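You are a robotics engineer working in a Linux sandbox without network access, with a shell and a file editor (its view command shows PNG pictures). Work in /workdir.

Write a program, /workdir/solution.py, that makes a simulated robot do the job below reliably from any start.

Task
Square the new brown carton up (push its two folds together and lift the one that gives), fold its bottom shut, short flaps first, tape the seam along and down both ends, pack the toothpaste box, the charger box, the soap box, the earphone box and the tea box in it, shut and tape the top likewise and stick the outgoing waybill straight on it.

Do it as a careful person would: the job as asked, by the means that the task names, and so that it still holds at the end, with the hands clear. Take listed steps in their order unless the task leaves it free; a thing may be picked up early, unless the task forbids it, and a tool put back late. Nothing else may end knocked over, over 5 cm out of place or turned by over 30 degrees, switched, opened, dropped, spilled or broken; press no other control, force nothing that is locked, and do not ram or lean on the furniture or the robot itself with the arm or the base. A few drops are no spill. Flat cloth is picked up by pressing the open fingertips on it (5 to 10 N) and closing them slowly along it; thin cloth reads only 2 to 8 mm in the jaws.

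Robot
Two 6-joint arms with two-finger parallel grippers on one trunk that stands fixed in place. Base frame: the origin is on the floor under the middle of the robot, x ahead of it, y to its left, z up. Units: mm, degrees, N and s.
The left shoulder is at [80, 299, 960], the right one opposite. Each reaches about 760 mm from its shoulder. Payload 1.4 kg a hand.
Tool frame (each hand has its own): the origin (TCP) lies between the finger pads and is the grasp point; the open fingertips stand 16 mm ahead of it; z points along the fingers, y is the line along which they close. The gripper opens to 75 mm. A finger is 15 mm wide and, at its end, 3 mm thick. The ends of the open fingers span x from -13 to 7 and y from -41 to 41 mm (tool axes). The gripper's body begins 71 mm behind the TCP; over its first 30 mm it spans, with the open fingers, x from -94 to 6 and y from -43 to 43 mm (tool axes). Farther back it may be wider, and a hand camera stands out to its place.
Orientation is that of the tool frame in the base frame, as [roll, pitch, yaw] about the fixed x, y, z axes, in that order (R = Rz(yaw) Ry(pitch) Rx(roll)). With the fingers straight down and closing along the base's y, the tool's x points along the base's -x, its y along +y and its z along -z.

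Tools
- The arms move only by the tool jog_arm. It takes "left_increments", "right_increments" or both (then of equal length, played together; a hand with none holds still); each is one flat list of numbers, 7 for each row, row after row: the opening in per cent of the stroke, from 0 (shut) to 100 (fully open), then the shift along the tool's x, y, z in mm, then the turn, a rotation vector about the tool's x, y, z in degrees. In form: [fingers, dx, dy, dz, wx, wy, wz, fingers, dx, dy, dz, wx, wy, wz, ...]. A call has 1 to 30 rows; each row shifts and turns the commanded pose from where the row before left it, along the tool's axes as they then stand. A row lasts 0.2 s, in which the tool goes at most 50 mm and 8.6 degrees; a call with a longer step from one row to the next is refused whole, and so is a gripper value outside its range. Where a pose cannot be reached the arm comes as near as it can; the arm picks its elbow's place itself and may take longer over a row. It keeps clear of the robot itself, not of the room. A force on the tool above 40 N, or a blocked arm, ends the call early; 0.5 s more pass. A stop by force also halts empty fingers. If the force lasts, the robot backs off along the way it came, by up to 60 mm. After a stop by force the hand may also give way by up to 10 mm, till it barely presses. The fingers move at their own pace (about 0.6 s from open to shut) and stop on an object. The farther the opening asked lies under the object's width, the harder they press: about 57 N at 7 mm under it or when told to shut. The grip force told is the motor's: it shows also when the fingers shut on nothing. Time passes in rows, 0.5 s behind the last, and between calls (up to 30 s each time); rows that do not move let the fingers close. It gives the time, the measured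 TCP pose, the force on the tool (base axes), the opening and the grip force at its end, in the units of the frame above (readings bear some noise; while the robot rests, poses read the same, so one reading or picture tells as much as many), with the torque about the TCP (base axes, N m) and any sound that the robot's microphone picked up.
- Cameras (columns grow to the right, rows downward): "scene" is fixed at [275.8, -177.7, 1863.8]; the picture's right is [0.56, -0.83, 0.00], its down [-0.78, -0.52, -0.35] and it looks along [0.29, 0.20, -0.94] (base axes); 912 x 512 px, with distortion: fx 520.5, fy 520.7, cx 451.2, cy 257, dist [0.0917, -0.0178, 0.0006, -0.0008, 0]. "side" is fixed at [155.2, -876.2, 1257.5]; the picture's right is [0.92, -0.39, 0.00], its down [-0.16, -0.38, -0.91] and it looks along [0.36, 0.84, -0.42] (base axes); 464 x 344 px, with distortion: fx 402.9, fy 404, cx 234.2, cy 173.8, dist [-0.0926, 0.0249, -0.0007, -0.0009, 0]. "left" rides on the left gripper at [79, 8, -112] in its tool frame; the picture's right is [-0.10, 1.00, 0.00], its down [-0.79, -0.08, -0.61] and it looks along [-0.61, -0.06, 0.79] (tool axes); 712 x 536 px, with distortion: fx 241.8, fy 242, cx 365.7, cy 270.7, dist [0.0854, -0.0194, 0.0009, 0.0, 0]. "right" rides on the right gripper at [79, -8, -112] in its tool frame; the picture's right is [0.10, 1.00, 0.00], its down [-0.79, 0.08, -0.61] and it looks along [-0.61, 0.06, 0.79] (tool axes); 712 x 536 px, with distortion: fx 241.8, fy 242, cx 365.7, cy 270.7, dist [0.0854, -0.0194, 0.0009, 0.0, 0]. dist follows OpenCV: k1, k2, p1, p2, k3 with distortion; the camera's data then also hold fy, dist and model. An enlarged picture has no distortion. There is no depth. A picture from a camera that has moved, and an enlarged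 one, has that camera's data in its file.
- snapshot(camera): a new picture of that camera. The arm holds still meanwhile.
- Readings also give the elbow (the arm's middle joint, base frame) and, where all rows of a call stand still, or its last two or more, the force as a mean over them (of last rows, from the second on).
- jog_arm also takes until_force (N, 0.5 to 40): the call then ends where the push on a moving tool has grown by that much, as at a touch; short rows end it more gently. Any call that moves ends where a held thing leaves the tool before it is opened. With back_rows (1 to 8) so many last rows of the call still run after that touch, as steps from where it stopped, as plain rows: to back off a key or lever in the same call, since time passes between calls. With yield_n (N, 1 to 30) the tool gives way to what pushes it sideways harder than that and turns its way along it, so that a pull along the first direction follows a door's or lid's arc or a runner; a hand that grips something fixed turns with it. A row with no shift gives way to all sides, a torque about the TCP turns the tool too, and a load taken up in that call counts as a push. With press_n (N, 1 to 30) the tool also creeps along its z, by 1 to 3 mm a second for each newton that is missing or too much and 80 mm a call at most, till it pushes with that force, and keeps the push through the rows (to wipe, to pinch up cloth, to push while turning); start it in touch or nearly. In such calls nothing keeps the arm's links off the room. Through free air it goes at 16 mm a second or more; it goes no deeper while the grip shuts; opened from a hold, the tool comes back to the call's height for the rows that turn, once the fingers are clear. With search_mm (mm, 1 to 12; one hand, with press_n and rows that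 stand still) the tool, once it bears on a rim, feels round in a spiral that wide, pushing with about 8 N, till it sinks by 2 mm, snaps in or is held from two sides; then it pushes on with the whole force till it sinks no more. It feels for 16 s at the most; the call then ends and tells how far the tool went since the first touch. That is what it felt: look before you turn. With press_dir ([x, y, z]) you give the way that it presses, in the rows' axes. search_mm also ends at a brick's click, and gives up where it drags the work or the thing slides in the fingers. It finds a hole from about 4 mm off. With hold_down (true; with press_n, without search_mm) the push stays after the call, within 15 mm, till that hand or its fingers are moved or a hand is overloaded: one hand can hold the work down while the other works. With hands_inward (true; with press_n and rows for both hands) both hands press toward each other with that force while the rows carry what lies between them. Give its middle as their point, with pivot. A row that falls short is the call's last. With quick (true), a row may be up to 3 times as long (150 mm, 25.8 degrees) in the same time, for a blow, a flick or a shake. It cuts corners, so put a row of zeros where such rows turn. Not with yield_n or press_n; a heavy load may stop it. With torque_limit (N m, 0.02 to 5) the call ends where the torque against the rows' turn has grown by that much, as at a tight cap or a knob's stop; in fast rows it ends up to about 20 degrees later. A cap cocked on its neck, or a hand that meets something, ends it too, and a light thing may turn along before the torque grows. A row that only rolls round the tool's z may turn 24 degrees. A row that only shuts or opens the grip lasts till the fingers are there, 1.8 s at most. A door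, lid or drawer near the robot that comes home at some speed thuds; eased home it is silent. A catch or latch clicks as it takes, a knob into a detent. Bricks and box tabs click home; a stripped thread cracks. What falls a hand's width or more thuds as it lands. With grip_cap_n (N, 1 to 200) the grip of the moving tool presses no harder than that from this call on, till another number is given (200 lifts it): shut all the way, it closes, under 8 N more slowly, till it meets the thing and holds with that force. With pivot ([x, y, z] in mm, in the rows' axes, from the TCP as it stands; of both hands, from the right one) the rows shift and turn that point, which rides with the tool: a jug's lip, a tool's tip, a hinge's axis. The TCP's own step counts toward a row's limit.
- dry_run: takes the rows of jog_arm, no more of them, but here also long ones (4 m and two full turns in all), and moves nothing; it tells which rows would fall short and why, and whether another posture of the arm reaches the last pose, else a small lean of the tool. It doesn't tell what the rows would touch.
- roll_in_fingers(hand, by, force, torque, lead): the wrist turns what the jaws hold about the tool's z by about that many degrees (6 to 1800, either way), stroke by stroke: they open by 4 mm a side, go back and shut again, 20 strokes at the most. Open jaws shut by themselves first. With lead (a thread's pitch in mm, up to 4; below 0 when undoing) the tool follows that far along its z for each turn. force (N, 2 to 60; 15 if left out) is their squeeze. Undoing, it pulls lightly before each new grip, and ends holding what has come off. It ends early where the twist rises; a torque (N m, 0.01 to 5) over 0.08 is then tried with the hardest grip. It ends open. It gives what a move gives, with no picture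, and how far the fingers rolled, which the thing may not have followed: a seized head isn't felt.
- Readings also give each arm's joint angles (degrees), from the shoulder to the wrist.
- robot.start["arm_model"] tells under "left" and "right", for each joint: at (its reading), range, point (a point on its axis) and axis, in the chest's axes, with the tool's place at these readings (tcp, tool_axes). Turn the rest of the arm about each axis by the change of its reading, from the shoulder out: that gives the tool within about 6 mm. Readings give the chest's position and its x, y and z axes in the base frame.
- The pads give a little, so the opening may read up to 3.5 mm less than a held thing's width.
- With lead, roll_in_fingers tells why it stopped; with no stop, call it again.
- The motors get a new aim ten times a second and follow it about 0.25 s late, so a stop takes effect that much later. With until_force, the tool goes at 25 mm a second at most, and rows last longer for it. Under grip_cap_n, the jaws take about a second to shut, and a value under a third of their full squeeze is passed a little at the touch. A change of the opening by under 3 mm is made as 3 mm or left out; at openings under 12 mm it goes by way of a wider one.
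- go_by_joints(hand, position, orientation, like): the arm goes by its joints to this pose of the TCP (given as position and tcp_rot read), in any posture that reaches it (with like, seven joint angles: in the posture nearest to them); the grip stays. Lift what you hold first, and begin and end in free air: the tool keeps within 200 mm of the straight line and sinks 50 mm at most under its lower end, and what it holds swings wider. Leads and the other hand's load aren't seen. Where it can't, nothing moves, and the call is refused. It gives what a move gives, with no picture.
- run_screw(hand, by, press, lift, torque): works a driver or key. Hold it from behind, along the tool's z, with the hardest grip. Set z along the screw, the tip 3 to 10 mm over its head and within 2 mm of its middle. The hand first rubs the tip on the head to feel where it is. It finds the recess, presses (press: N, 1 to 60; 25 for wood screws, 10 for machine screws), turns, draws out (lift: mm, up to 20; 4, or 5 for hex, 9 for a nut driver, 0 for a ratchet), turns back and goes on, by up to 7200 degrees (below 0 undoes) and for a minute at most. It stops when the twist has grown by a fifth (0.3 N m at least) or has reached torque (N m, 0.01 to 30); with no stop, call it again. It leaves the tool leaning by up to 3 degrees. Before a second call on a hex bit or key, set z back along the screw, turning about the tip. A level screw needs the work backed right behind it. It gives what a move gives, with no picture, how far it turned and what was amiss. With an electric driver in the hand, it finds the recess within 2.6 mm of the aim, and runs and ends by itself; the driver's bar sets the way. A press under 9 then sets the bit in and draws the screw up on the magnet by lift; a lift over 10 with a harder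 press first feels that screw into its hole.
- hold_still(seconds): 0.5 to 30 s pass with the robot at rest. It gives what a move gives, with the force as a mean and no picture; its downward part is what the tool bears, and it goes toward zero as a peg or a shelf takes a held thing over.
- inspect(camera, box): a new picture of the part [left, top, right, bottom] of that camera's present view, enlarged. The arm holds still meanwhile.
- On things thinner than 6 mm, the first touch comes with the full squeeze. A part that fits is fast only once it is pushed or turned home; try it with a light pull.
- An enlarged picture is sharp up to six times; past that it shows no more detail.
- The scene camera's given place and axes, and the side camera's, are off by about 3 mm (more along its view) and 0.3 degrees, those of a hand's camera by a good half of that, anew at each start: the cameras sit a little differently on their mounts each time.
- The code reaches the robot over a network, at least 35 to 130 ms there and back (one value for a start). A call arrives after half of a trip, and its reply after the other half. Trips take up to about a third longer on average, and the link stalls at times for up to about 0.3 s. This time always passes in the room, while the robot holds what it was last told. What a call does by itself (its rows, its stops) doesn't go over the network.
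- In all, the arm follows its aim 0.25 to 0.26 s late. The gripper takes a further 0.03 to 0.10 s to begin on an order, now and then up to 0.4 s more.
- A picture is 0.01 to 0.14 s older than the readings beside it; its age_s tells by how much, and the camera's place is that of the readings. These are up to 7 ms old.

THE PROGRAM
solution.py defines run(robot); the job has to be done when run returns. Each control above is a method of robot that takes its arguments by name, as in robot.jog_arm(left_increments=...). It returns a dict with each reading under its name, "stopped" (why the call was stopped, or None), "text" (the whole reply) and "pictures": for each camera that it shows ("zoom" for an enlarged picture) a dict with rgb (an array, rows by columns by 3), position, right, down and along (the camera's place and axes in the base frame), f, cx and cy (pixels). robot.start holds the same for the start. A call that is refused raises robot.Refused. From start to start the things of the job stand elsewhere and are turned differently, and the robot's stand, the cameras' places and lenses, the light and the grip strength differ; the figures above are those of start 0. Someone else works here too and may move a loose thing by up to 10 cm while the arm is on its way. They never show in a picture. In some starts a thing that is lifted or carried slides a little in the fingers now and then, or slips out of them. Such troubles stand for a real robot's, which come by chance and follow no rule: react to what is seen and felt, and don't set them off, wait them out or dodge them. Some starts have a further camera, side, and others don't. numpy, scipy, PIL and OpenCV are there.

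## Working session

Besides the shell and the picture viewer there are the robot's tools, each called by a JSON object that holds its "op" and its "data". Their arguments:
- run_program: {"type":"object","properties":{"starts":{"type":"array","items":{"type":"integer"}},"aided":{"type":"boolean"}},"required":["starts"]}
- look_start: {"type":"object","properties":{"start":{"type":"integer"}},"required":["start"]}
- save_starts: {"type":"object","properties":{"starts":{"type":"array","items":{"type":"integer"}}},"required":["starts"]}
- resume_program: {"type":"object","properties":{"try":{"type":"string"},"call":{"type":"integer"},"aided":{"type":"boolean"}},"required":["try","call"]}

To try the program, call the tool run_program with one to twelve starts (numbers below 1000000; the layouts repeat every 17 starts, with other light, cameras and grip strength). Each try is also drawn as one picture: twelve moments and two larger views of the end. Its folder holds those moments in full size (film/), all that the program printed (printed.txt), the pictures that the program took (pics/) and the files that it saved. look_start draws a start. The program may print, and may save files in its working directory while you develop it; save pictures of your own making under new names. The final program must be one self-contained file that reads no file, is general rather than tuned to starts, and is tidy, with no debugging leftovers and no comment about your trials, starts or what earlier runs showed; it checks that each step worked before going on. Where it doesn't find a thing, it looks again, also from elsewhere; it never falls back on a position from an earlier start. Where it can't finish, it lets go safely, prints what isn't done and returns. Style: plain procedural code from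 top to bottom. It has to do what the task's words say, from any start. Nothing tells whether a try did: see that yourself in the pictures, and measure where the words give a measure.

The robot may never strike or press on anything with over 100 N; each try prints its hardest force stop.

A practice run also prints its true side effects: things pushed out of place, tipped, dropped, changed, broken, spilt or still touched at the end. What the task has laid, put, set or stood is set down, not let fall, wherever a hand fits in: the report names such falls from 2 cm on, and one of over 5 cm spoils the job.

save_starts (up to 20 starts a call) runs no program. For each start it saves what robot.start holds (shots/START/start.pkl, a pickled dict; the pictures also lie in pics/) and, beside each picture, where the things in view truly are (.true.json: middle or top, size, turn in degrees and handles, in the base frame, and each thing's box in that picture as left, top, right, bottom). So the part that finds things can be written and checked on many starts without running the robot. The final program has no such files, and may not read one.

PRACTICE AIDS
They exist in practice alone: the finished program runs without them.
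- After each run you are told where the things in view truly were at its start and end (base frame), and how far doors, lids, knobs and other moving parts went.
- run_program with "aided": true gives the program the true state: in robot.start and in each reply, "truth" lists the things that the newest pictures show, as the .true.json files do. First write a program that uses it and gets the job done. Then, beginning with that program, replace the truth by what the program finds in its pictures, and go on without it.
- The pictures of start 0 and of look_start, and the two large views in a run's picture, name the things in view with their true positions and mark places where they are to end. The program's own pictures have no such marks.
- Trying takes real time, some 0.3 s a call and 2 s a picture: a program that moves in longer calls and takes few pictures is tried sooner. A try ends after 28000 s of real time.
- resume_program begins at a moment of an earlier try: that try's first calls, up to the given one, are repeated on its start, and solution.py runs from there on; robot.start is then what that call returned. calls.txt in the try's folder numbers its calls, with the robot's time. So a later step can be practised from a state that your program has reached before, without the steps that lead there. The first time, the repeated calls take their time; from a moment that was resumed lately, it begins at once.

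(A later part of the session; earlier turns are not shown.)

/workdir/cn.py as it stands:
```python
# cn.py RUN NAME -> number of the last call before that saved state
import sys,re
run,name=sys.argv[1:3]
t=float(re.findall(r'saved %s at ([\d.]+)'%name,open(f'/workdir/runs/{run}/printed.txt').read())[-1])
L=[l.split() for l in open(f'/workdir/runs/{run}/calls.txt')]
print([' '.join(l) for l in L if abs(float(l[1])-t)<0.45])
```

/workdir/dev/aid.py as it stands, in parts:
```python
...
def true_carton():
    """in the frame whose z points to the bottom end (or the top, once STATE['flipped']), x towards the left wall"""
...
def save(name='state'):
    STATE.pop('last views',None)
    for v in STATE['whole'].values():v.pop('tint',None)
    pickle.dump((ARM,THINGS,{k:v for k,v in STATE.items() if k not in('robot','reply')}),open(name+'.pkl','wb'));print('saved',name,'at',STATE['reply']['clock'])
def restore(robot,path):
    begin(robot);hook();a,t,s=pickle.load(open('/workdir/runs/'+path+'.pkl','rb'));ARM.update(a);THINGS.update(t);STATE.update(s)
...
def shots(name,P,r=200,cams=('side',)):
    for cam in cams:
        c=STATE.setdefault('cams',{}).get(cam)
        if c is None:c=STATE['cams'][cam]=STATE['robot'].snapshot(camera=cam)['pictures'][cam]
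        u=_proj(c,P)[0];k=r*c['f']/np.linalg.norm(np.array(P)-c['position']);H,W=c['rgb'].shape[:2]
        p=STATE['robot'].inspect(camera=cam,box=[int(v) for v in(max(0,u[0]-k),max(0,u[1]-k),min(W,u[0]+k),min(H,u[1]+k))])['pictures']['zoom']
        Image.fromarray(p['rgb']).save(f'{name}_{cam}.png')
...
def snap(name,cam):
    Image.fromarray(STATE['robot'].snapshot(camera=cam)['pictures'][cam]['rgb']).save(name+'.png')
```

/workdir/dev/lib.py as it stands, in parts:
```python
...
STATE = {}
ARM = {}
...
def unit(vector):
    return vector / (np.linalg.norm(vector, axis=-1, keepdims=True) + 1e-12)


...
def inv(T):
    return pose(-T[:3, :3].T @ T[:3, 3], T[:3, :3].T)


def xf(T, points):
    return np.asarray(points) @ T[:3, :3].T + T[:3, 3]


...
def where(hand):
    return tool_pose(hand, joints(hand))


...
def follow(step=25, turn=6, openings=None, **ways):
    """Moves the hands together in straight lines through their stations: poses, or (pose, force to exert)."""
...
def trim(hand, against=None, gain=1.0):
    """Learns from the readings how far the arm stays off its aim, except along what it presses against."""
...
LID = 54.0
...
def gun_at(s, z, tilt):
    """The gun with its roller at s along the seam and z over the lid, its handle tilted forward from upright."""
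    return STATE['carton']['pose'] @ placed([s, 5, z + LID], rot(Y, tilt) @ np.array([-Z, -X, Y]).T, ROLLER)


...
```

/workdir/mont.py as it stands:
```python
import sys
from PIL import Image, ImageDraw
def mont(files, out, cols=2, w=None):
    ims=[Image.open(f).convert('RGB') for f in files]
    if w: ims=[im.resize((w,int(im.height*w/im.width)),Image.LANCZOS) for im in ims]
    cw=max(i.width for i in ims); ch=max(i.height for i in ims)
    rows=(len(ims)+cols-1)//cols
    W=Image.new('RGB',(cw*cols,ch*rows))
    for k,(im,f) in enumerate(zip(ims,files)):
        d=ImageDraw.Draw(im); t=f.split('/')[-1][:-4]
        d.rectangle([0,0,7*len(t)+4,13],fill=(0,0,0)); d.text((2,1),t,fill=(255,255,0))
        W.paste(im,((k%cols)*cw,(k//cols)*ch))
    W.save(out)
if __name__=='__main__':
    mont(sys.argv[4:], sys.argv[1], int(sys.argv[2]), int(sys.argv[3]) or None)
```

{"op": "resume_program", "data": {"try": "059_start9", "call": 249, "aided": true}}

```text
start 9: the program ran to its end; ended at 477 s after 89 calls; force stops 0; side effects: send gun is still touched; picture: runs/062_start9/film.png
truly, at the start (base frame, mm): new brown carton middle [302.0, 110.0, 752.0], turned -77.0 degrees; toothpaste box middle [207.0, 385.0, 767.0], turned 70.0 degrees; new brown carton inside top [259.0, 100.0, 828.0], turned -77.0 degrees; charger box middle [523.0, 171.0, 767.0], turned -101.0 degrees; soap box middle [308.0, 459.0, 765.0], turned -104.0 degrees; earphone box middle [311.0, 332.0, 764.0], turned 179.0 degrees; tea box middle [420.0, 348.0, 770.0], turned 105.0 degrees; outgoing waybill middle [217.0, -445.0, 825.0], turned -86.0 degrees; new brown carton back bottom flap middle [249.0, -56.0, 761.0], turned to 0.0 degrees (shut 90.0, open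 0.0); new brown carton back wall middle [335.0, -36.0, 761.0], turned to 178.0 degrees (shut 90.0, open 0.0); new brown carton right bottom flap middle [260.0, -89.0, 754.0], turned to -0.0 degrees (shut 90.0, open 0.0); new brown carton right wall middle [343.0, -71.0, 754.0], turned to 2.0 degrees (shut 90.0, open 0.0); new brown carton back top flap middle [422.0, -17.0, 761.0], turned to 0.0 degrees (shut 90.0, open 0.0); new brown carton front bottom flap middle [216.0, 90.0, 752.0], turned to 0.0 degrees (shut 90.0, open 0.0); new brown carton right top flap middle [426.0, -52.0, 754.0], turned to -0.0 degrees (shut 90.0, open 0.0); new brown carton left bottom flap middle [212.0, 126.0, 758.0], turned to 0.0 degrees (shut 90.0, open 0.0)
truly, at the end (base frame, mm): new brown carton middle [330.0, -31.0, 876.0], turned -68.0 degrees; toothpaste box middle [207.0, 385.0, 767.0], turned 70.0 degrees; new brown carton inside top [401.0, -2.0, 921.0], turned -68.0 degrees; charger box middle [523.0, 171.0, 767.0], turned -101.0 degrees; soap box middle [308.0, 459.0, 765.0], turned -104.0 degrees; earphone box middle [311.0, 332.0, 764.0], turned 179.0 degrees; tea box middle [420.0, 348.0, 770.0], turned 105.0 degrees; outgoing waybill middle [217.0, -445.0, 825.0], turned -86.0 degrees; blue tape gun middle [325.0, 145.0, 1071.0], turned -62.0 degrees; new brown carton left bottom flap middle [373.0, 64.0, 918.0], turned to 97.9 degrees (shut 90.0, open 0.0); new brown carton left wall middle [360.0, 99.0, 876.0], turned to 87.9 degrees (shut 90.0, open 0.0); new brown carton front bottom flap middle [365.0, -16.0, 927.0], turned to 90.6 degrees (shut 90.0, open 0.0); new brown carton back bottom flap middle [439.0, 8.0, 927.0], turned to 90.3 degrees (shut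 90.0, open 0.0); new brown carton left top flap middle [361.0, 99.0, 791.0], turned to 1.1 degrees (shut 90.0, open 0.0); new brown carton back wall middle [474.0, 22.0, 876.0], turned to 92.1 degrees (shut 90.0, open 0.0); new brown carton right bottom flap middle [431.0, -72.0, 921.0], turned to 92.7 degrees (shut 90.0, open 0.0)
truly, parts that move: new brown carton back bottom flap turns from 90 (shut) to 0 (open) degrees: 0 at the start, 0 to 90.6 on the way, 90.3 at the end; new brown carton back wall turns from 90 (shut) to 0 (open) degrees: 178 at the start, 92.1 to 178 on the way, 92.1 at the end; new brown carton right bottom flap turns from 90 (shut) to 0 (open) degrees: -0 at the start, -0 to 96.5 on the way, 92.7 at the end; new brown carton right wall turns from 90 (shut) to 0 (open) degrees: 2 at the start, 2 to 87.9 on the way, 87.9 at the end; new brown carton back top flap turns from 90 (shut) to 0 (open) degrees: 0 at the start, 0 to 0 on the way, 0 at the end; new brown carton front bottom flap turns from 90 (shut) to 0 (open) degrees: 0 at the start, 0 to 90.6 on the way, 90.6 at the end; new brown carton right top flap turns from 90 (shut) to 0 (open) degrees: -0 at the start, -0 to 0.1 on the way, 0.1 at the end; new brown carton left bottom flap turns from 90 (shut) to 0 (open) degrees: 0 at the start, 0 to 98.1 on the way, 97.9 at the end
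take the gun 11 5
turn the gun 26 (array([ 380., -440.,  750.]), 60)
  near gun 0.5 [2. 2.] 0
take the gun 11 5
  near gun 0.49 [2. 6.] 0
  gap 21.8 [-0.3 -0.  -0.9]
  near gun 0.44 [ 2. -2.] 0
hold the gun 27 0
  near gun 0.52 [6. 6.] 0
  gap 21.8 [ 5.9 -2.9  3. ]
   gun true-model (gun axes) [14.2 -8.1 -3.3] 0
saved gun at 422.2
hold the seam 72 45
held th 87.8 [403  -4 875] az 112 xz 0 Z [  0   0 100] fl [98 92 88 90  1  0 -1  0] [-19  11 -12] [ 3 -3  3] give 100 22
  roll [-140.    7.  -51.] 0 [ 0.2  0.7 -0.7 -1.1 -0.1 -0.4]
  roll [-123.    9.  -54.] 0 [ 0.5  0.7 -0.8 -1.7  0.1 -0.7]
  roll [-120.    9.  -54.] 0 [ 0.6  0.7 -1.  -2.2  0.  -0.9]
  roll [-120.    5.  -35.] 0 [ 0.2  0.6 -1.1 -2.1 -0.6 -0.6] heard: rip
  roll [-122.    4.  -14.] 0 [-0.2  0.6 -1.1 -2.1 -1.3 -0.4] heard: rip
  roll [-117.   -0.    8.] 0 [ 0.   0.7 -0.9 -1.5 -0.8 -0.6]
  roll [-110.    3.   12.] 0 [ 0.9  0.6 -0.9 -1.   0.7 -1.1]
  roll [-98.   3.  16.] 2 [ 0.9  0.6 -0.9 -1.   0.7 -1.1]
  roll [-97.   8.  11.] 3 [ 0.4  0.6 -0.5 -1.9 -0.  -0.7] heard: rip
  roll [-95.  10.   9.] 4 [ 0.1  0.7  0.  -3.1 -0.4 -0.4]
  roll [-82.   2.   8.] 8.197106220441395 [ 0.3  0.6 -0.3 -2.3 -0.5  0.6] heard: rip
  roll [-54.   3.   8.] 12.597106220441395 [-0.1  0.4 -0.5 -1.4 -1.3  1.2] heard: rip
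  roll [-32.   3.   8.] 16.997106220441395 [ 0.   0.3 -0.7 -0.9 -1.2  1.6] heard: rip
first part th 87.9 [406  -3 875] az 112 xz 0 Z [  0   0 100] fl [98 96 91 91  1  0 -1  0] [-17  12 -13] [ 3 -1  0] give 100 40
make way 38 (array([ 360.,  410., 1160.]), -160)
  roll [-5.  5.  9.] 25.57870346087572 [-0.1  0.1 -0.6 -0.9 -1.5  1.7] heard: rip
  roll [20.  5.  9.] 31.393329921238184 [-0.1  0.1 -0.5 -1.2 -1.4  1.7] heard: rip
  roll [44.  5.  9.] 37.20795638160065 [-0.1 -0.  -0.3 -1.4 -1.5  1.8] heard: rip
  roll [70.  4. 10.] 43.022582841963114 [-0.1 -0.1 -0.4 -1.1 -1.5  2. ] heard: rip
  roll [99.  4. 10.] 48.83720930232558 [-0.2 -0.2 -0.2 -0.7 -1.6  1.8] heard: rip
second part th 87.9 [402  -4 875] az 112 xz 0 Z [  0   0 100] fl [98 93 91 90  1  0 -1  0] [-1  1  0] [-1  4  0] give 7 22
   gun true-model (gun axes) [ -9.9  -5.5 -13.8] 91
saved state at 474.9
```

```bash
cd /workdir && python3 mont.py view/m.png 2 640 runs/062_start9/hand.png runs/062_start9/hand2.png runs/062_start9/a_scene.png runs/062_start9/a_side.png; python3 cn.py 062_start9 state;  python3 cn.py 062_start9 gun
```

```text
['328 474.9 s jog_arm', '329 475.0 s snapshot', '330 475.1 s snapshot', '331 475.2 s snapshot']
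['291 422.2 s jog_arm', '292 422.3 s snapshot', '293 422.4 s snapshot', '294 422.5 s snapshot']
```

View /workdir/view/m.png

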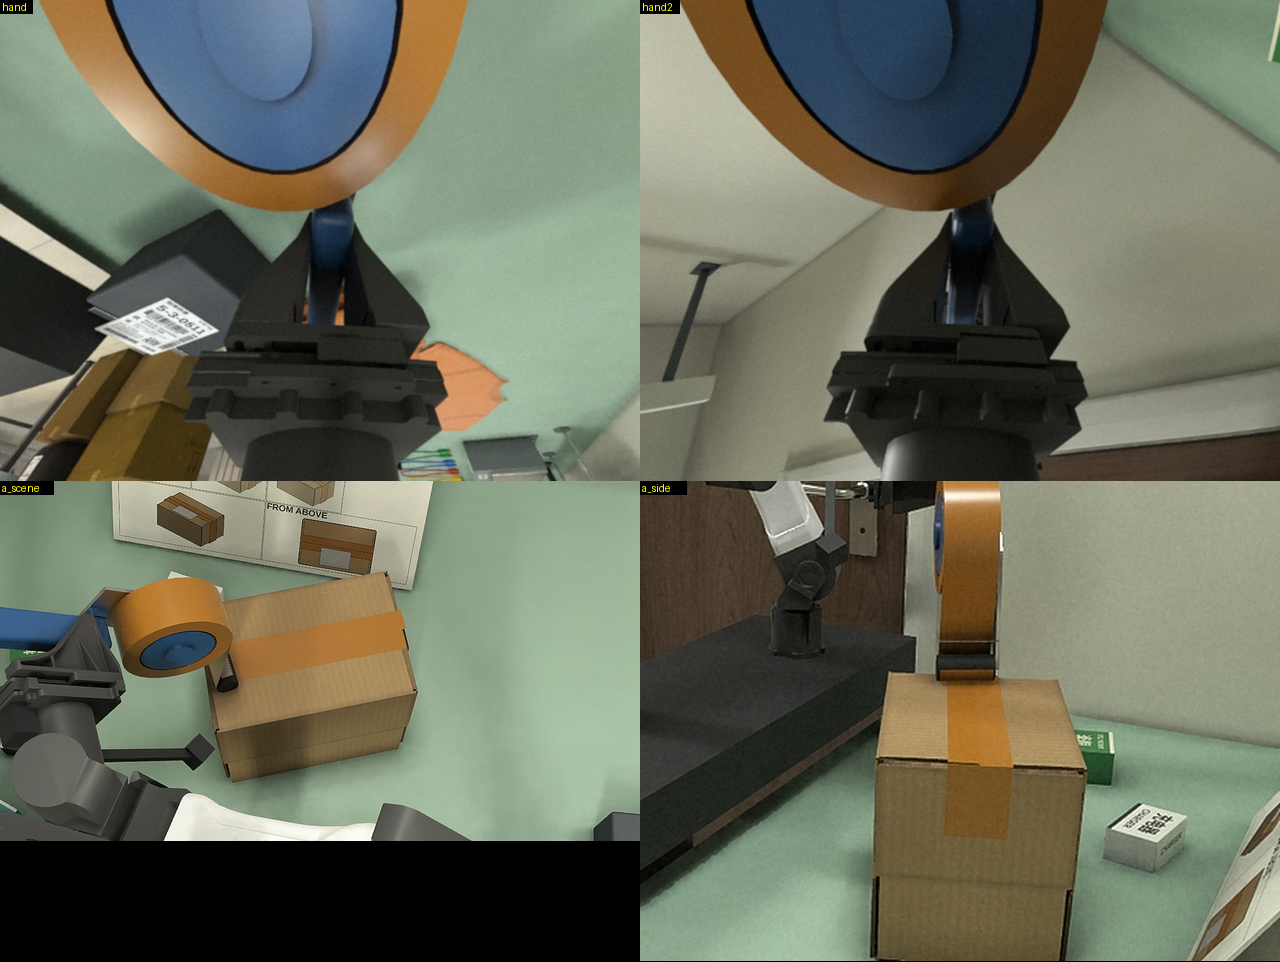

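```bash
cd /workdir
cat > solution.py <<'EOF'
import sys; sys.path.insert(0,'/workdir/dev')
from aid import *
def run(robot):
    restore(robot,'062_start9/state');grip,stand=STATE['gun'];C=STATE['carton']['pose']
    def roll(s, z, tilt, inward=0, down=0, gain=0.7):
        force = C[:3, :3] @ [inward, 0, -down]
        follow(8, 3, right=(gun_at(s, z, tilt) @ grip, force))
        trim('right', unit(force) if force.any() else None, gain)
        G=inv(C) @ where('right');p = xf(G, ARM['right']['point'])-LID*Z;g=(G@inv(grip))[:3,0];h=list(STATE['heard']);STATE['heard'].clear()
        b=true_carton()
        print(round(s),round(z),tilt,inward,down,'->',p.round(),'tilt %.0f'%np.degrees(np.arctan2(-g[0],-g[2])),'carton',(C[:3,:3].T@(b['pose'][:3,3]-[402,-4,875])).round(),*h)
        return p[0],p[2]
    def pic(n):shots(n,xf(C,[120,0,50]),110,('scene',));snap(n+'_left','left')
    top=10
    for s in(110,118,124,130,136,142):
        x,z=roll(s,top,52,0,5 if s<115 else 3,0.5)
        if z<top-8:break
    pic('a')
    wall=x-3
    for z in(-15,-30,-45,-55):x,_=roll(wall,z,54,-1.5,1,0.5);wall=min(wall,x)
    pic('b');save('down')
    for t in(48,42,36,30):
        roll(wall,-55,t,-1.5,1,0.3)
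    pic('c');save()
EOF
```

```text
(no output)
```

{"op": "resume_program", "data": {"try": "062_start9", "call": 328, "aided": true}}

```text
start 9: the program ran to its end; ended at 493 s after 39 calls; force stops 0; side effects: send gun is still touched; picture: runs/063_start9/film.png
truly, at the start (base frame, mm): new brown carton middle [302.0, 110.0, 752.0], turned -77.0 degrees; toothpaste box middle [207.0, 385.0, 767.0], turned 70.0 degrees; new brown carton inside top [259.0, 100.0, 828.0], turned -77.0 degrees; charger box middle [523.0, 171.0, 767.0], turned -101.0 degrees; soap box middle [308.0, 459.0, 765.0], turned -104.0 degrees; earphone box middle [311.0, 332.0, 764.0], turned 179.0 degrees; tea box middle [420.0, 348.0, 770.0], turned 105.0 degrees; outgoing waybill middle [217.0, -445.0, 825.0], turned -86.0 degrees; new brown carton back bottom flap middle [249.0, -56.0, 761.0], turned to 0.0 degrees (shut 90.0, open 0.0); new brown carton back wall middle [335.0, -36.0, 761.0], turned to 178.0 degrees (shut 90.0, open 0.0); new brown carton right bottom flap middle [260.0, -89.0, 754.0], turned to -0.0 degrees (shut 90.0, open 0.0); new brown carton right wall middle [343.0, -71.0, 754.0], turned to 2.0 degrees (shut 90.0, open 0.0); new brown carton back top flap middle [422.0, -17.0, 761.0], turned to 0.0 degrees (shut 90.0, open 0.0); new brown carton front bottom flap middle [216.0, 90.0, 752.0], turned to 0.0 degrees (shut 90.0, open 0.0); new brown carton right top flap middle [426.0, -52.0, 754.0], turned to -0.0 degrees (shut 90.0, open 0.0); new brown carton left bottom flap middle [212.0, 126.0, 758.0], turned to 0.0 degrees (shut 90.0, open 0.0)
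truly, at the end (base frame, mm): new brown carton middle [338.0, -40.0, 876.0], turned -68.0 degrees; toothpaste box middle [207.0, 385.0, 767.0], turned 70.0 degrees; new brown carton inside top [409.0, -11.0, 921.0], turned -68.0 degrees; charger box middle [523.0, 171.0, 767.0], turned -101.0 degrees; soap box middle [308.0, 459.0, 765.0], turned -104.0 degrees; earphone box middle [311.0, 332.0, 764.0], turned 179.0 degrees; tea box middle [420.0, 348.0, 770.0], turned 105.0 degrees; outgoing waybill middle [217.0, -445.0, 825.0], turned -86.0 degrees; blue tape gun middle [333.0, 132.0, 1071.0], turned -60.0 degrees; new brown carton left bottom flap middle [381.0, 55.0, 918.0], turned to 97.9 degrees (shut 90.0, open 0.0); new brown carton left wall middle [368.0, 90.0, 876.0], turned to 87.9 degrees (shut 90.0, open 0.0); new brown carton front bottom flap middle [373.0, -26.0, 927.0], turned to 90.5 degrees (shut 90.0, open 0.0); new brown carton back bottom flap middle [447.0, -1.0, 927.0], turned to 90.2 degrees (shut 90.0, open 0.0); new brown carton back wall middle [482.0, 13.0, 876.0], turned to 92.1 degrees (shut 90.0, open 0.0); new brown carton left top flap middle [368.0, 89.0, 791.0], turned to 1.1 degrees (shut 90.0, open 0.0); new brown carton right bottom flap middle [439.0, -81.0, 922.0], turned to 92.1 degrees (shut 90.0, open 0.0)
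truly, parts that move: new brown carton back bottom flap turns from 90 (shut) to 0 (open) degrees: 0 at the start, 0 to 90.6 on the way, 90.2 at the end; new brown carton back wall turns from 90 (shut) to 0 (open) degrees: 178 at the start, 92.1 to 178 on the way, 92.1 at the end; new brown carton right bottom flap turns from 90 (shut) to 0 (open) degrees: -0 at the start, -0 to 96.5 on the way, 92.1 at the end; new brown carton right wall turns from 90 (shut) to 0 (open) degrees: 2 at the start, 2 to 87.9 on the way, 87.9 at the end; new brown carton back top flap turns from 90 (shut) to 0 (open) degrees: 0 at the start, 0 to 0 on the way, 0 at the end; new brown carton front bottom flap turns from 90 (shut) to 0 (open) degrees: 0 at the start, 0 to 90.6 on the way, 90.5 at the end; new brown carton right top flap turns from 90 (shut) to 0 (open) degrees: -0 at the start, -0 to 0.1 on the way, 0.1 at the end; new brown carton left bottom flap turns from 90 (shut) to 0 (open) degrees: 0 at the start, 0 to 98.1 on the way, 97.9 at the end
110 10 52 0 5 -> [110.   3.  11.] tilt 52 carton [-0.  0.  0.] heard: rip
118 10 52 0 3 -> [129.   5.   4.] tilt 49 carton [-0.  0.  0.]
124 10 52 0 3 -> [131.   6.  -6.] tilt 51 carton [-1.  0.  0.]
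128 -15 54 -1.5 1 -> [121.   2.  -7.] tilt 55 carton [-7. -1.  0.] heard: rip
121 -30 54 -1.5 1 -> [116.  -1.  -9.] tilt 56 carton [-12.  -3.   0.]
116 -45 54 -1.5 1 -> [116.  -2. -11.] tilt 56 carton [-12.  -3.   0.]
116 -55 54 -1.5 1 -> [118.  -3. -14.] tilt 57 carton [-12.  -3.   0.]
saved down at 485.0
116 -55 48 -1.5 1 -> [119.  -1. -13.] tilt 53 carton [-12.  -2.   0.]
116 -55 42 -1.5 1 -> [121.  -2. -12.] tilt 46 carton [-12.  -2.   0.]
116 -55 36 -1.5 1 -> [122.  -3. -11.] tilt 39 carton [-12.  -2.   0.]
116 -55 30 -1.5 1 -> [123.  -6.  -9.] tilt 32 carton [-12.  -3.   0.]
saved state at 491.8
```

```bash
cd /workdir && python3 mont.py view/m.png 3 480 runs/063_start9/[abc]_scene.png runs/063_start9/[abc]_left.png
```

```text
(no output)
```

View /workdir/view/m.png

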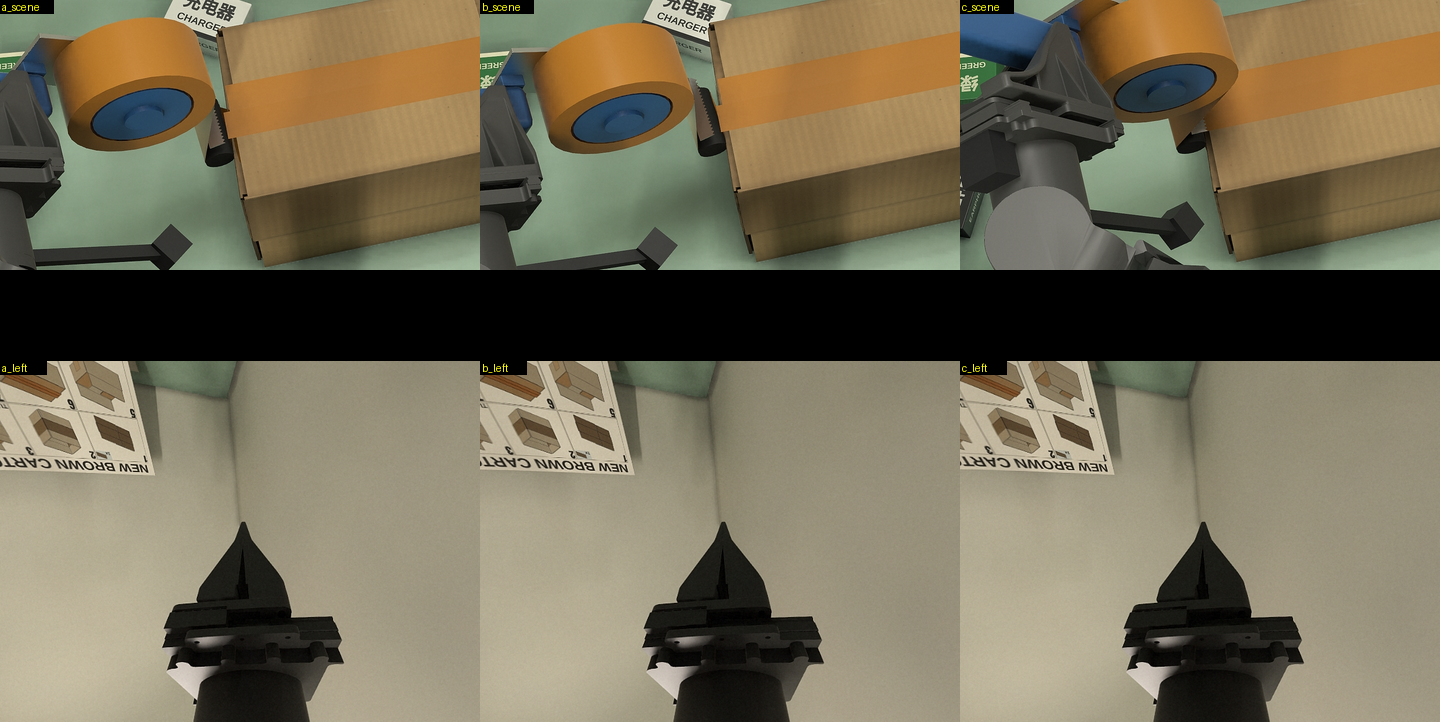

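```bash
cd /workdir && cat > solution.py <<'EOF'
import sys; sys.path.insert(0,'/workdir/dev')
from aid import *
def run(robot):
    restore(robot,'062_start9/state');grip,stand=STATE['gun'];C=STATE['carton']['pose']
    def roll(s, z, tilt, inward=0, down=0, gain=0.7,n=None):
        force = C[:3, :3] @ [inward, 0, -down]
        follow(8, 3, right=(gun_at(s, z, tilt) @ grip, force))
        trim('right', Z, gain)
        G=inv(C) @ where('right');p = xf(G, ARM['right']['point'])-LID*Z;g=(G@inv(grip))[:3,0];h=list(STATE['heard']);STATE['heard'].clear()
        r=STATE['reply'];F=C[:3,:3].T@r['right_contact_force'];M=C[:3,:3].T@r['right_wrist_torque']
        b=true_carton()
        print(round(s),round(z),tilt,inward,down,'->',p.round(),'tilt %.0f'%np.degrees(np.arctan2(-g[0],-g[2])),'F',F.round(),M.round(1),'c',(C[:3,:3].T@(b['pose'][:3,3]-[402,-4,875])).round(),*h)
        return p[0],p[2]
    def pic(n):shots(n,xf(C,[120,0,50]),110,('scene',))
    top=10
    for s in(110,118,124,130,136,142):
        x,z=roll(s,top,52,0,5 if s<115 else 3,0.5)
        if z<top-8:break
    for F in(3,5,7,9,11,13,15,17,19):
        _,z=roll(131,z-8,54,0,F,0.7)
        if z<-45:break
    pic('b');save()
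EOF
```

```text
(no output)
```

{"op": "resume_program", "data": {"try": "062_start9", "call": 328, "aided": true}}

```text
start 9: the program ran to its end; ended at 486 s after 25 calls; force stops 0; side effects: send gun is still touched; picture: runs/064_start9/film.png
truly, at the start (base frame, mm): new brown carton middle [302.0, 110.0, 752.0], turned -77.0 degrees; toothpaste box middle [207.0, 385.0, 767.0], turned 70.0 degrees; new brown carton inside top [259.0, 100.0, 828.0], turned -77.0 degrees; charger box middle [523.0, 171.0, 767.0], turned -101.0 degrees; soap box middle [308.0, 459.0, 765.0], turned -104.0 degrees; earphone box middle [311.0, 332.0, 764.0], turned 179.0 degrees; tea box middle [420.0, 348.0, 770.0], turned 105.0 degrees; outgoing waybill middle [217.0, -445.0, 825.0], turned -86.0 degrees; new brown carton back bottom flap middle [249.0, -56.0, 761.0], turned to 0.0 degrees (shut 90.0, open 0.0); new brown carton back wall middle [335.0, -36.0, 761.0], turned to 178.0 degrees (shut 90.0, open 0.0); new brown carton right bottom flap middle [260.0, -89.0, 754.0], turned to -0.0 degrees (shut 90.0, open 0.0); new brown carton right wall middle [343.0, -71.0, 754.0], turned to 2.0 degrees (shut 90.0, open 0.0); new brown carton back top flap middle [422.0, -17.0, 761.0], turned to 0.0 degrees (shut 90.0, open 0.0); new brown carton front bottom flap middle [216.0, 90.0, 752.0], turned to 0.0 degrees (shut 90.0, open 0.0); new brown carton right top flap middle [426.0, -52.0, 754.0], turned to -0.0 degrees (shut 90.0, open 0.0); new brown carton left bottom flap middle [212.0, 126.0, 758.0], turned to 0.0 degrees (shut 90.0, open 0.0)
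truly, at the end (base frame, mm): new brown carton middle [329.0, -32.0, 876.0], turned -68.0 degrees; toothpaste box middle [207.0, 385.0, 767.0], turned 70.0 degrees; new brown carton inside top [400.0, -3.0, 921.0], turned -68.0 degrees; charger box middle [523.0, 171.0, 767.0], turned -101.0 degrees; soap box middle [308.0, 459.0, 765.0], turned -104.0 degrees; earphone box middle [311.0, 332.0, 764.0], turned 179.0 degrees; tea box middle [420.0, 348.0, 770.0], turned 105.0 degrees; outgoing waybill middle [217.0, -445.0, 825.0], turned -86.0 degrees; blue tape gun middle [297.0, 188.0, 967.0], turned -67.0 degrees; new brown carton left wall middle [360.0, 98.0, 876.0], turned to 87.9 degrees (shut 90.0, open 0.0); new brown carton left bottom flap middle [372.0, 62.0, 918.0], turned to 97.9 degrees (shut 90.0, open 0.0); new brown carton left top flap middle [360.0, 97.0, 792.0], turned to 1.1 degrees (shut 90.0, open 0.0); new brown carton front bottom flap middle [365.0, -18.0, 927.0], turned to 90.5 degrees (shut 90.0, open 0.0); new brown carton back bottom flap middle [438.0, 6.0, 927.0], turned to 90.3 degrees (shut 90.0, open 0.0); new brown carton back wall middle [474.0, 21.0, 876.0], turned to 92.1 degrees (shut 90.0, open 0.0); new brown carton front top flap middle [330.0, -32.0, 788.0], turned to 0.6 degrees (shut 90.0, open 0.0)
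truly, parts that move: new brown carton back bottom flap turns from 90 (shut) to 0 (open) degrees: 0 at the start, 0 to 90.4 on the way, 90.3 at the end; new brown carton back wall turns from 90 (shut) to 0 (open) degrees: 178 at the start, 92.1 to 178 on the way, 92.1 at the end; new brown carton right bottom flap turns from 90 (shut) to 0 (open) degrees: -0 at the start, -0 to 92.7 on the way, 92.3 at the end; new brown carton right wall turns from 90 (shut) to 0 (open) degrees: 2 at the start, 2 to 2 on the way, 2 at the end; new brown carton back top flap turns from 90 (shut) to 0 (open) degrees: 0 at the start, 0 to 0 on the way, 0 at the end; new brown carton front bottom flap turns from 90 (shut) to 0 (open) degrees: 0 at the start, 0 to 90.6 on the way, 90.5 at the end; new brown carton right top flap turns from 90 (shut) to 0 (open) degrees: -0 at the start, -0 to -0 on the way, -0 at the end; new brown carton left bottom flap turns from 90 (shut) to 0 (open) degrees: 0 at the start, 0 to 98 on the way, 97.9 at the end
110 10 52 0 5 -> [110.   3.  11.] tilt 52 F [-6.  3.  2.] [0.  0.6 0. ] c [-0.  0.  0.] heard: rip
118 10 52 0 3 -> [128.   4.   2.] tilt 50 F [-4.  2. -3.] [-0.  -0.3  0.1] c [-1.  0.  0.]
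124 10 52 0 3 -> [130.   5.  -6.] tilt 51 F [-3.  2. -5.] [-0.1 -0.3 -0. ] c [-1.  0.  0.] heard: rip
131 -14 54 0 3 -> [130.   2.  -7.] tilt 54 F [-5.  3. -2.] [ 0.1  0.2 -0.1] c [-1. -0.  1.]
131 -15 54 0 5 -> [131.   3.  -9.] tilt 54 F [-1.  1.  2.] [ 0.1  0.5 -0.1] c [-1.  0.  1.]
131 -17 54 0 7 -> [131.   4. -11.] tilt 55 F [-2.  2.  6.] [ 0.1  0.9 -0. ] c [-1.  1.  0.]
131 -19 54 0 9 -> [131.   4. -12.] tilt 55 F [1. 0. 7.] [ 0.1  1.2 -0. ] c [-1.  1.  0.]
131 -20 54 0 11 -> [141.  21. -87.] tilt 51 F [-0.  0. -4.] [ 0.  -0.3  0.1] c [-1.  1.  1.]
saved state at 485.5
```

```bash
cd /workdir && ls runs/064_start9/pics | tail -8; python3 mont.py view/m.png 2 700 runs/064_start9/b_scene.png runs/064_start9/film/11*; tail -5 runs/064_start9/calls.txt; cat runs/034_start16/printed.txt | cut -c1-220 | tail -22
```

```text
393_side.json
393_side.png
395_scene.json
395_scene.png
396_side.json
396_side.png
397_zoom.json
397_zoom.png
349 484.4 s snapshot
350 485.5 s jog_arm
351 485.6 s snapshot
352 485.7 s snapshot
353 485.8 s inspect
on th 87.7 mid [441.7  97.8 880.8] X [   4.   -4. -100.] Y [-68.  73.  -5.] fl [90. 90. 90. 90. nan nan  0. nan] lF[-2.  1. 15.] rF[ 8. -4. -4.]
   roller [-89.2  74.9 -48.8] gunx [-41.9  27.3 -86.6] ([498.0, -13.0, 1016.0], 77) []
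clock: 399.3
left_position: [385.5, 152.6, 940.1]
left_tcp_rot: [-177.4, 37.0, 136.0]
left_contact_force: [-1.6, 0.7, 14.9]
left_wrist_torque: [-0.03, -0.22, -0.01]
left_finger_gap: 40.5
left_grip_force: 0.0
left_joint angles: [18.9, -1.0, 0.0, 119.2, 28.5, 72.7, -20.8]
left_elbow: [74.0, 295.1, 1224.2]
right_position: [478.0, 26.5, 1057.3]
right_tcp_rot: [-141.1, 48.7, -106.1]
right_contact_force: [8.2, -3.8, -4.5]
right_wrist_torque: [-0.27, -0.5, 0.09]
right_finger_gap: 21.8
right_grip_force: 54.2
right_joint angles: [44.1, 17.9, 0.0, 85.0, 19.2, 104.8, -19.8]
right_elbow: [132.9, -229.0, 1210.9]
right joints allow a turn about the tool's z of: [130.0, -100.0]
chest position: [-0.3, -0.1, 960.0]
chest axes: [[1.0, 0.0, 0.0001], [0.0, 1.0, 0.0001], [-0.0001, -0.0001, 1.0]]
```

View /workdir/view/m.png

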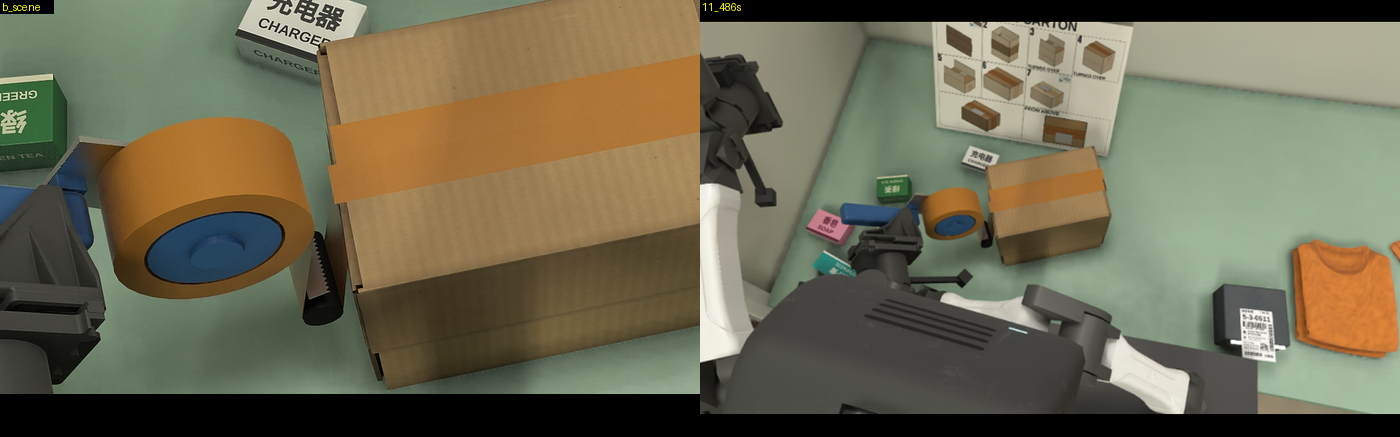

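```bash
cd /workdir && cat > solution.py <<'EOF'
import sys; sys.path.insert(0,'/workdir/dev')
from aid import *
def run(robot):
    restore(robot,'062_start9/state');grip,stand=STATE['gun'];C=STATE['carton']['pose']
    def roll(s, z, tilt, inward=0, down=0, gain=0.7):
        force = C[:3, :3] @ [inward, 0, -down]
        follow(8, 3, right=(gun_at(s, z, tilt) @ grip, force))
        trim('right', unit(force) if force.any() else None, gain)
        G=inv(C) @ where('right');p = xf(G, ARM['right']['point'])-LID*Z;g=(G@inv(grip))[:3,0];h=list(STATE['heard']);STATE['heard'].clear()
        r=STATE['reply'];F=C[:3,:3].T@r['right_contact_force'];M=C[:3,:3].T@r['right_wrist_torque']
        b=true_carton()
        print(round(s),round(z),tilt,inward,down,'->',p.round(),'tilt %.0f'%np.degrees(np.arctan2(-g[0],-g[2])),'F',F.round(),M.round(1),'c',(C[:3,:3].T@(b['pose'][:3,3]-[402,-4,875])).round(),*h)
        return p[0],p[2]
    def pic(n):shots(n,xf(C,[120,0,50]),110,('scene',))
    top=10
    roll(110,top,52,0,5,0.5);roll(116,top,52,0,1,0.3)
    for s,z in((130,10),(142,2),(143,-12),(142,-26),(141,-40),(140,-52),(140,-55)):roll(s,z,54,0,0,0.5)
    pic('a');save('down')
    for s in(135,130,126,122):roll(s,-55,54,0,0,0.3)
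    pic('b');save()
EOF
```

```text
(no output)
```

{"op": "resume_program", "data": {"try": "062_start9", "call": 328, "aided": true}}

```text
start 9: the program ran to its end; ended at 492 s after 41 calls; force stops 0; side effects: send gun is still touched; picture: runs/065_start9/film.png
truly, at the start (base frame, mm): new brown carton middle [302.0, 110.0, 752.0], turned -77.0 degrees; toothpaste box middle [207.0, 385.0, 767.0], turned 70.0 degrees; new brown carton inside top [259.0, 100.0, 828.0], turned -77.0 degrees; charger box middle [523.0, 171.0, 767.0], turned -101.0 degrees; soap box middle [308.0, 459.0, 765.0], turned -104.0 degrees; earphone box middle [311.0, 332.0, 764.0], turned 179.0 degrees; tea box middle [420.0, 348.0, 770.0], turned 105.0 degrees; outgoing waybill middle [217.0, -445.0, 825.0], turned -86.0 degrees; new brown carton back bottom flap middle [249.0, -56.0, 761.0], turned to 0.0 degrees (shut 90.0, open 0.0); new brown carton back wall middle [335.0, -36.0, 761.0], turned to 178.0 degrees (shut 90.0, open 0.0); new brown carton right bottom flap middle [260.0, -89.0, 754.0], turned to -0.0 degrees (shut 90.0, open 0.0); new brown carton right wall middle [343.0, -71.0, 754.0], turned to 2.0 degrees (shut 90.0, open 0.0); new brown carton back top flap middle [422.0, -17.0, 761.0], turned to 0.0 degrees (shut 90.0, open 0.0); new brown carton front bottom flap middle [216.0, 90.0, 752.0], turned to 0.0 degrees (shut 90.0, open 0.0); new brown carton right top flap middle [426.0, -52.0, 754.0], turned to -0.0 degrees (shut 90.0, open 0.0); new brown carton left bottom flap middle [212.0, 126.0, 758.0], turned to 0.0 degrees (shut 90.0, open 0.0)
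truly, at the end (base frame, mm): new brown carton middle [333.0, -38.0, 876.0], turned -67.0 degrees; toothpaste box middle [207.0, 385.0, 767.0], turned 70.0 degrees; new brown carton inside top [404.0, -8.0, 921.0], turned -67.0 degrees; charger box middle [523.0, 171.0, 767.0], turned -101.0 degrees; soap box middle [308.0, 459.0, 765.0], turned -104.0 degrees; earphone box middle [311.0, 332.0, 764.0], turned 179.0 degrees; tea box middle [420.0, 348.0, 770.0], turned 105.0 degrees; outgoing waybill middle [217.0, -445.0, 825.0], turned -86.0 degrees; blue tape gun middle [306.0, 182.0, 990.0], turned -62.0 degrees; new brown carton left wall middle [362.0, 93.0, 876.0], turned to 87.9 degrees (shut 90.0, open 0.0); new brown carton left bottom flap middle [375.0, 57.0, 918.0], turned to 97.9 degrees (shut 90.0, open 0.0); new brown carton left top flap middle [363.0, 92.0, 792.0], turned to 1.1 degrees (shut 90.0, open 0.0); new brown carton front bottom flap middle [368.0, -23.0, 927.0], turned to 90.6 degrees (shut 90.0, open 0.0); new brown carton back bottom flap middle [442.0, 2.0, 927.0], turned to 90.3 degrees (shut 90.0, open 0.0); new brown carton back wall middle [477.0, 16.0, 876.0], turned to 92.1 degrees (shut 90.0, open 0.0); new brown carton front top flap middle [333.0, -38.0, 788.0], turned to -0.1 degrees (shut 90.0, open 0.0)
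truly, parts that move: new brown carton back bottom flap turns from 90 (shut) to 0 (open) degrees: 0 at the start, 0 to 90.4 on the way, 90.3 at the end; new brown carton back wall turns from 90 (shut) to 0 (open) degrees: 178 at the start, 92.1 to 178 on the way, 92.1 at the end; new brown carton right bottom flap turns from 90 (shut) to 0 (open) degrees: -0 at the start, -0 to 92.7 on the way, 92.6 at the end; new brown carton right wall turns from 90 (shut) to 0 (open) degrees: 2 at the start, 2 to 2 on the way, 2 at the end; new brown carton back top flap turns from 90 (shut) to 0 (open) degrees: 0 at the start, 0 to 0 on the way, 0 at the end; new brown carton front bottom flap turns from 90 (shut) to 0 (open) degrees: 0 at the start, 0 to 90.6 on the way, 90.6 at the end; new brown carton right top flap turns from 90 (shut) to 0 (open) degrees: -0 at the start, -0 to -0 on the way, -0 at the end; new brown carton left bottom flap turns from 90 (shut) to 0 (open) degrees: 0 at the start, 0 to 98 on the way, 97.9 at the end
110 10 52 0 5 -> [110.   4.  11.] tilt 52 F [-7.  3.  2.] [-0.   0.5  0.1] c [-0.  0.  0.] heard: rip
116 10 52 0 1 -> [123.   5.   7.] tilt 51 F [-5.  2. -2.] [ 0.1 -0.2  0.1] c [-4.  1.  0.]
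130 10 54 0 0 -> [142.   0.   7.] tilt 52 F [-6.  3. -5.] [-0.  -0.4  0. ] c [-4.  1.  0.]
142 2 54 0 0 -> [148.   2.   1.] tilt 53 F [-8.  3. -5.] [-0.  -0.3  0.1] c [-4.  1.  0.]
143 -12 54 0 0 -> [145.   4. -10.] tilt 53 F [ 4. -3. -3.] [ 0.  -0.2  0.1] c [-4.  1.  0.]
142 -26 54 0 0 -> [144.   3. -26.] tilt 54 F [-0. -1. -2.] [ 0.1 -0.3  0. ] c [-4.  1.  0.]
141 -40 54 0 0 -> [140.   4. -40.] tilt 54 F [-3.  1. -2.] [ 0.1 -0.2 -0. ] c [-4.  1.  0.]
140 -52 54 0 0 -> [140.   5. -50.] tilt 54 F [-3.  2. -2.] [ 0.1 -0.2  0.1] c [-4.  1.  0.]
140 -55 54 0 0 -> [140.   5. -54.] tilt 54 F [-3.  1. -2.] [ 0.1 -0.2  0. ] c [-4.  1.  0.]
saved down at 486.6
135 -55 54 0 0 -> [135.   5. -62.] tilt 55 F [-0.  1. -6.] [-0.  -0.3  0. ] c [-4.  1.  0.]
130 -55 54 0 0 -> [130.   5. -57.] tilt 54 F [ 8. -5. -6.] [ 0.1 -0.2 -0. ] c [-4.  1.  0.]
126 -55 54 0 0 -> [126.   5. -56.] tilt 55 F [ 5. -3. -5.] [ 0.1 -0.2 -0. ] c [-5.  0.  0.]
122 -55 54 0 0 -> [123.   4. -57.] tilt 54 F [ 6. -3. -5.] [ 0.1 -0.3  0. ] c [-7.  0.  1.]
saved state at 491.2
```

```bash
cd /workdir && python3 mont.py view/m.png 2 700 runs/065_start9/[ab]_scene.png; python3 cn.py 065_start9 down; python3 cn.py 065_start9 state
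```

```text
['353 486.6 s jog_arm', '354 486.7 s snapshot', '355 486.8 s snapshot', '356 486.9 s inspect']
['366 491.2 s jog_arm', '367 491.3 s snapshot', '368 491.4 s snapshot', '369 491.5 s inspect']
```

View /workdir/view/m.png

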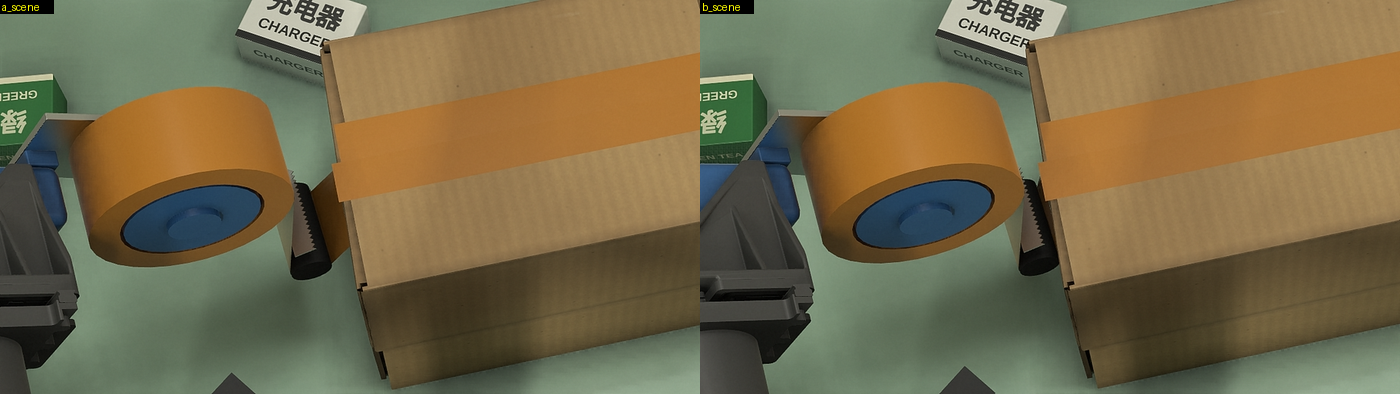

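```bash
cd /workdir && grep -n -B3 -A1 snap runs/034_start16/printed.txt | cut -c1-200
cat > solution.py <<'EOF'
import sys; sys.path.insert(0,'/workdir/dev')
from aid import *
def run(robot):
    restore(robot,'065_start9/state');grip,stand=STATE['gun'];C=STATE['carton']['pose']
    def roll(s, z, tilt, inward=0, down=0, gain=0.7):
        force = C[:3, :3] @ [inward, 0, -down]
        follow(8, 3, right=(gun_at(s, z, tilt) @ grip, force))
        trim('right', unit(force) if force.any() else None, gain)
        G=inv(C) @ where('right');p = xf(G, ARM['right']['point'])-LID*Z;g=(G@inv(grip))[:3,0];h=list(STATE['heard']);STATE['heard'].clear()
        r=STATE['reply'];F=C[:3,:3].T@r['right_contact_force'];M=C[:3,:3].T@r['right_wrist_torque']
        b=true_carton()
        print(round(s),round(z),tilt,inward,down,'->',p.round(),'tilt %.0f'%np.degrees(np.arctan2(-g[0],-g[2])),'F',F.round(),M.round(1),'c',(C[:3,:3].T@(b['pose'][:3,3]-[402,-4,875])).round(),*h)
        return p[0],p[2]
    def pic(n):shots(n,xf(C,[120,0,50]),110,('scene',))
    for t in(48,42,36,30,24,18):roll(123,-56,t,0,0,0.4)
    pic('a')
    for s,z in((130,-56),(145,-56),(165,-56)):roll(s,z,25,0,0,0.4)
    pic('b');save()
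EOF
```

```text
4-up th 87.4 mid [464.6  72.5 875.2] X [  -0.    0. -100.] Y [-70.  72.   0.] fl [90. 90. 90. 90. nan nan  0. nan] lF[-3.  2. 20.] rF[ 1. -5. -8.]
5-   roller [-120.3   16.7  -27.2] gunx [  3.    5.1 -99.8] ([586.0, -59.0, 1031.0], 88) ['heard: rip']
6-over th 87.4 mid [464.9  72.7 875.2] X [  -0.    0. -100.] Y [-70.  72.   0.] fl [90. 90. 90. 90. nan nan  0. nan] lF[-2.  0. 20.] rF[14.  0. -0.]
7:   roller [-116.6   72.8  -61.7] gunx [-25.8  27.2 -92.7] ([534.0, -50.0, 1002.0], 76) ['heard: snap']
8-on th 87.7 mid [441.7  97.8 880.8] X [   4.   -4. -100.] Y [-68.  73.  -5.] fl [90. 90. 90. 90. nan nan  0. nan] lF[-2.  1. 15.] rF[ 8. -4. -4.]
```

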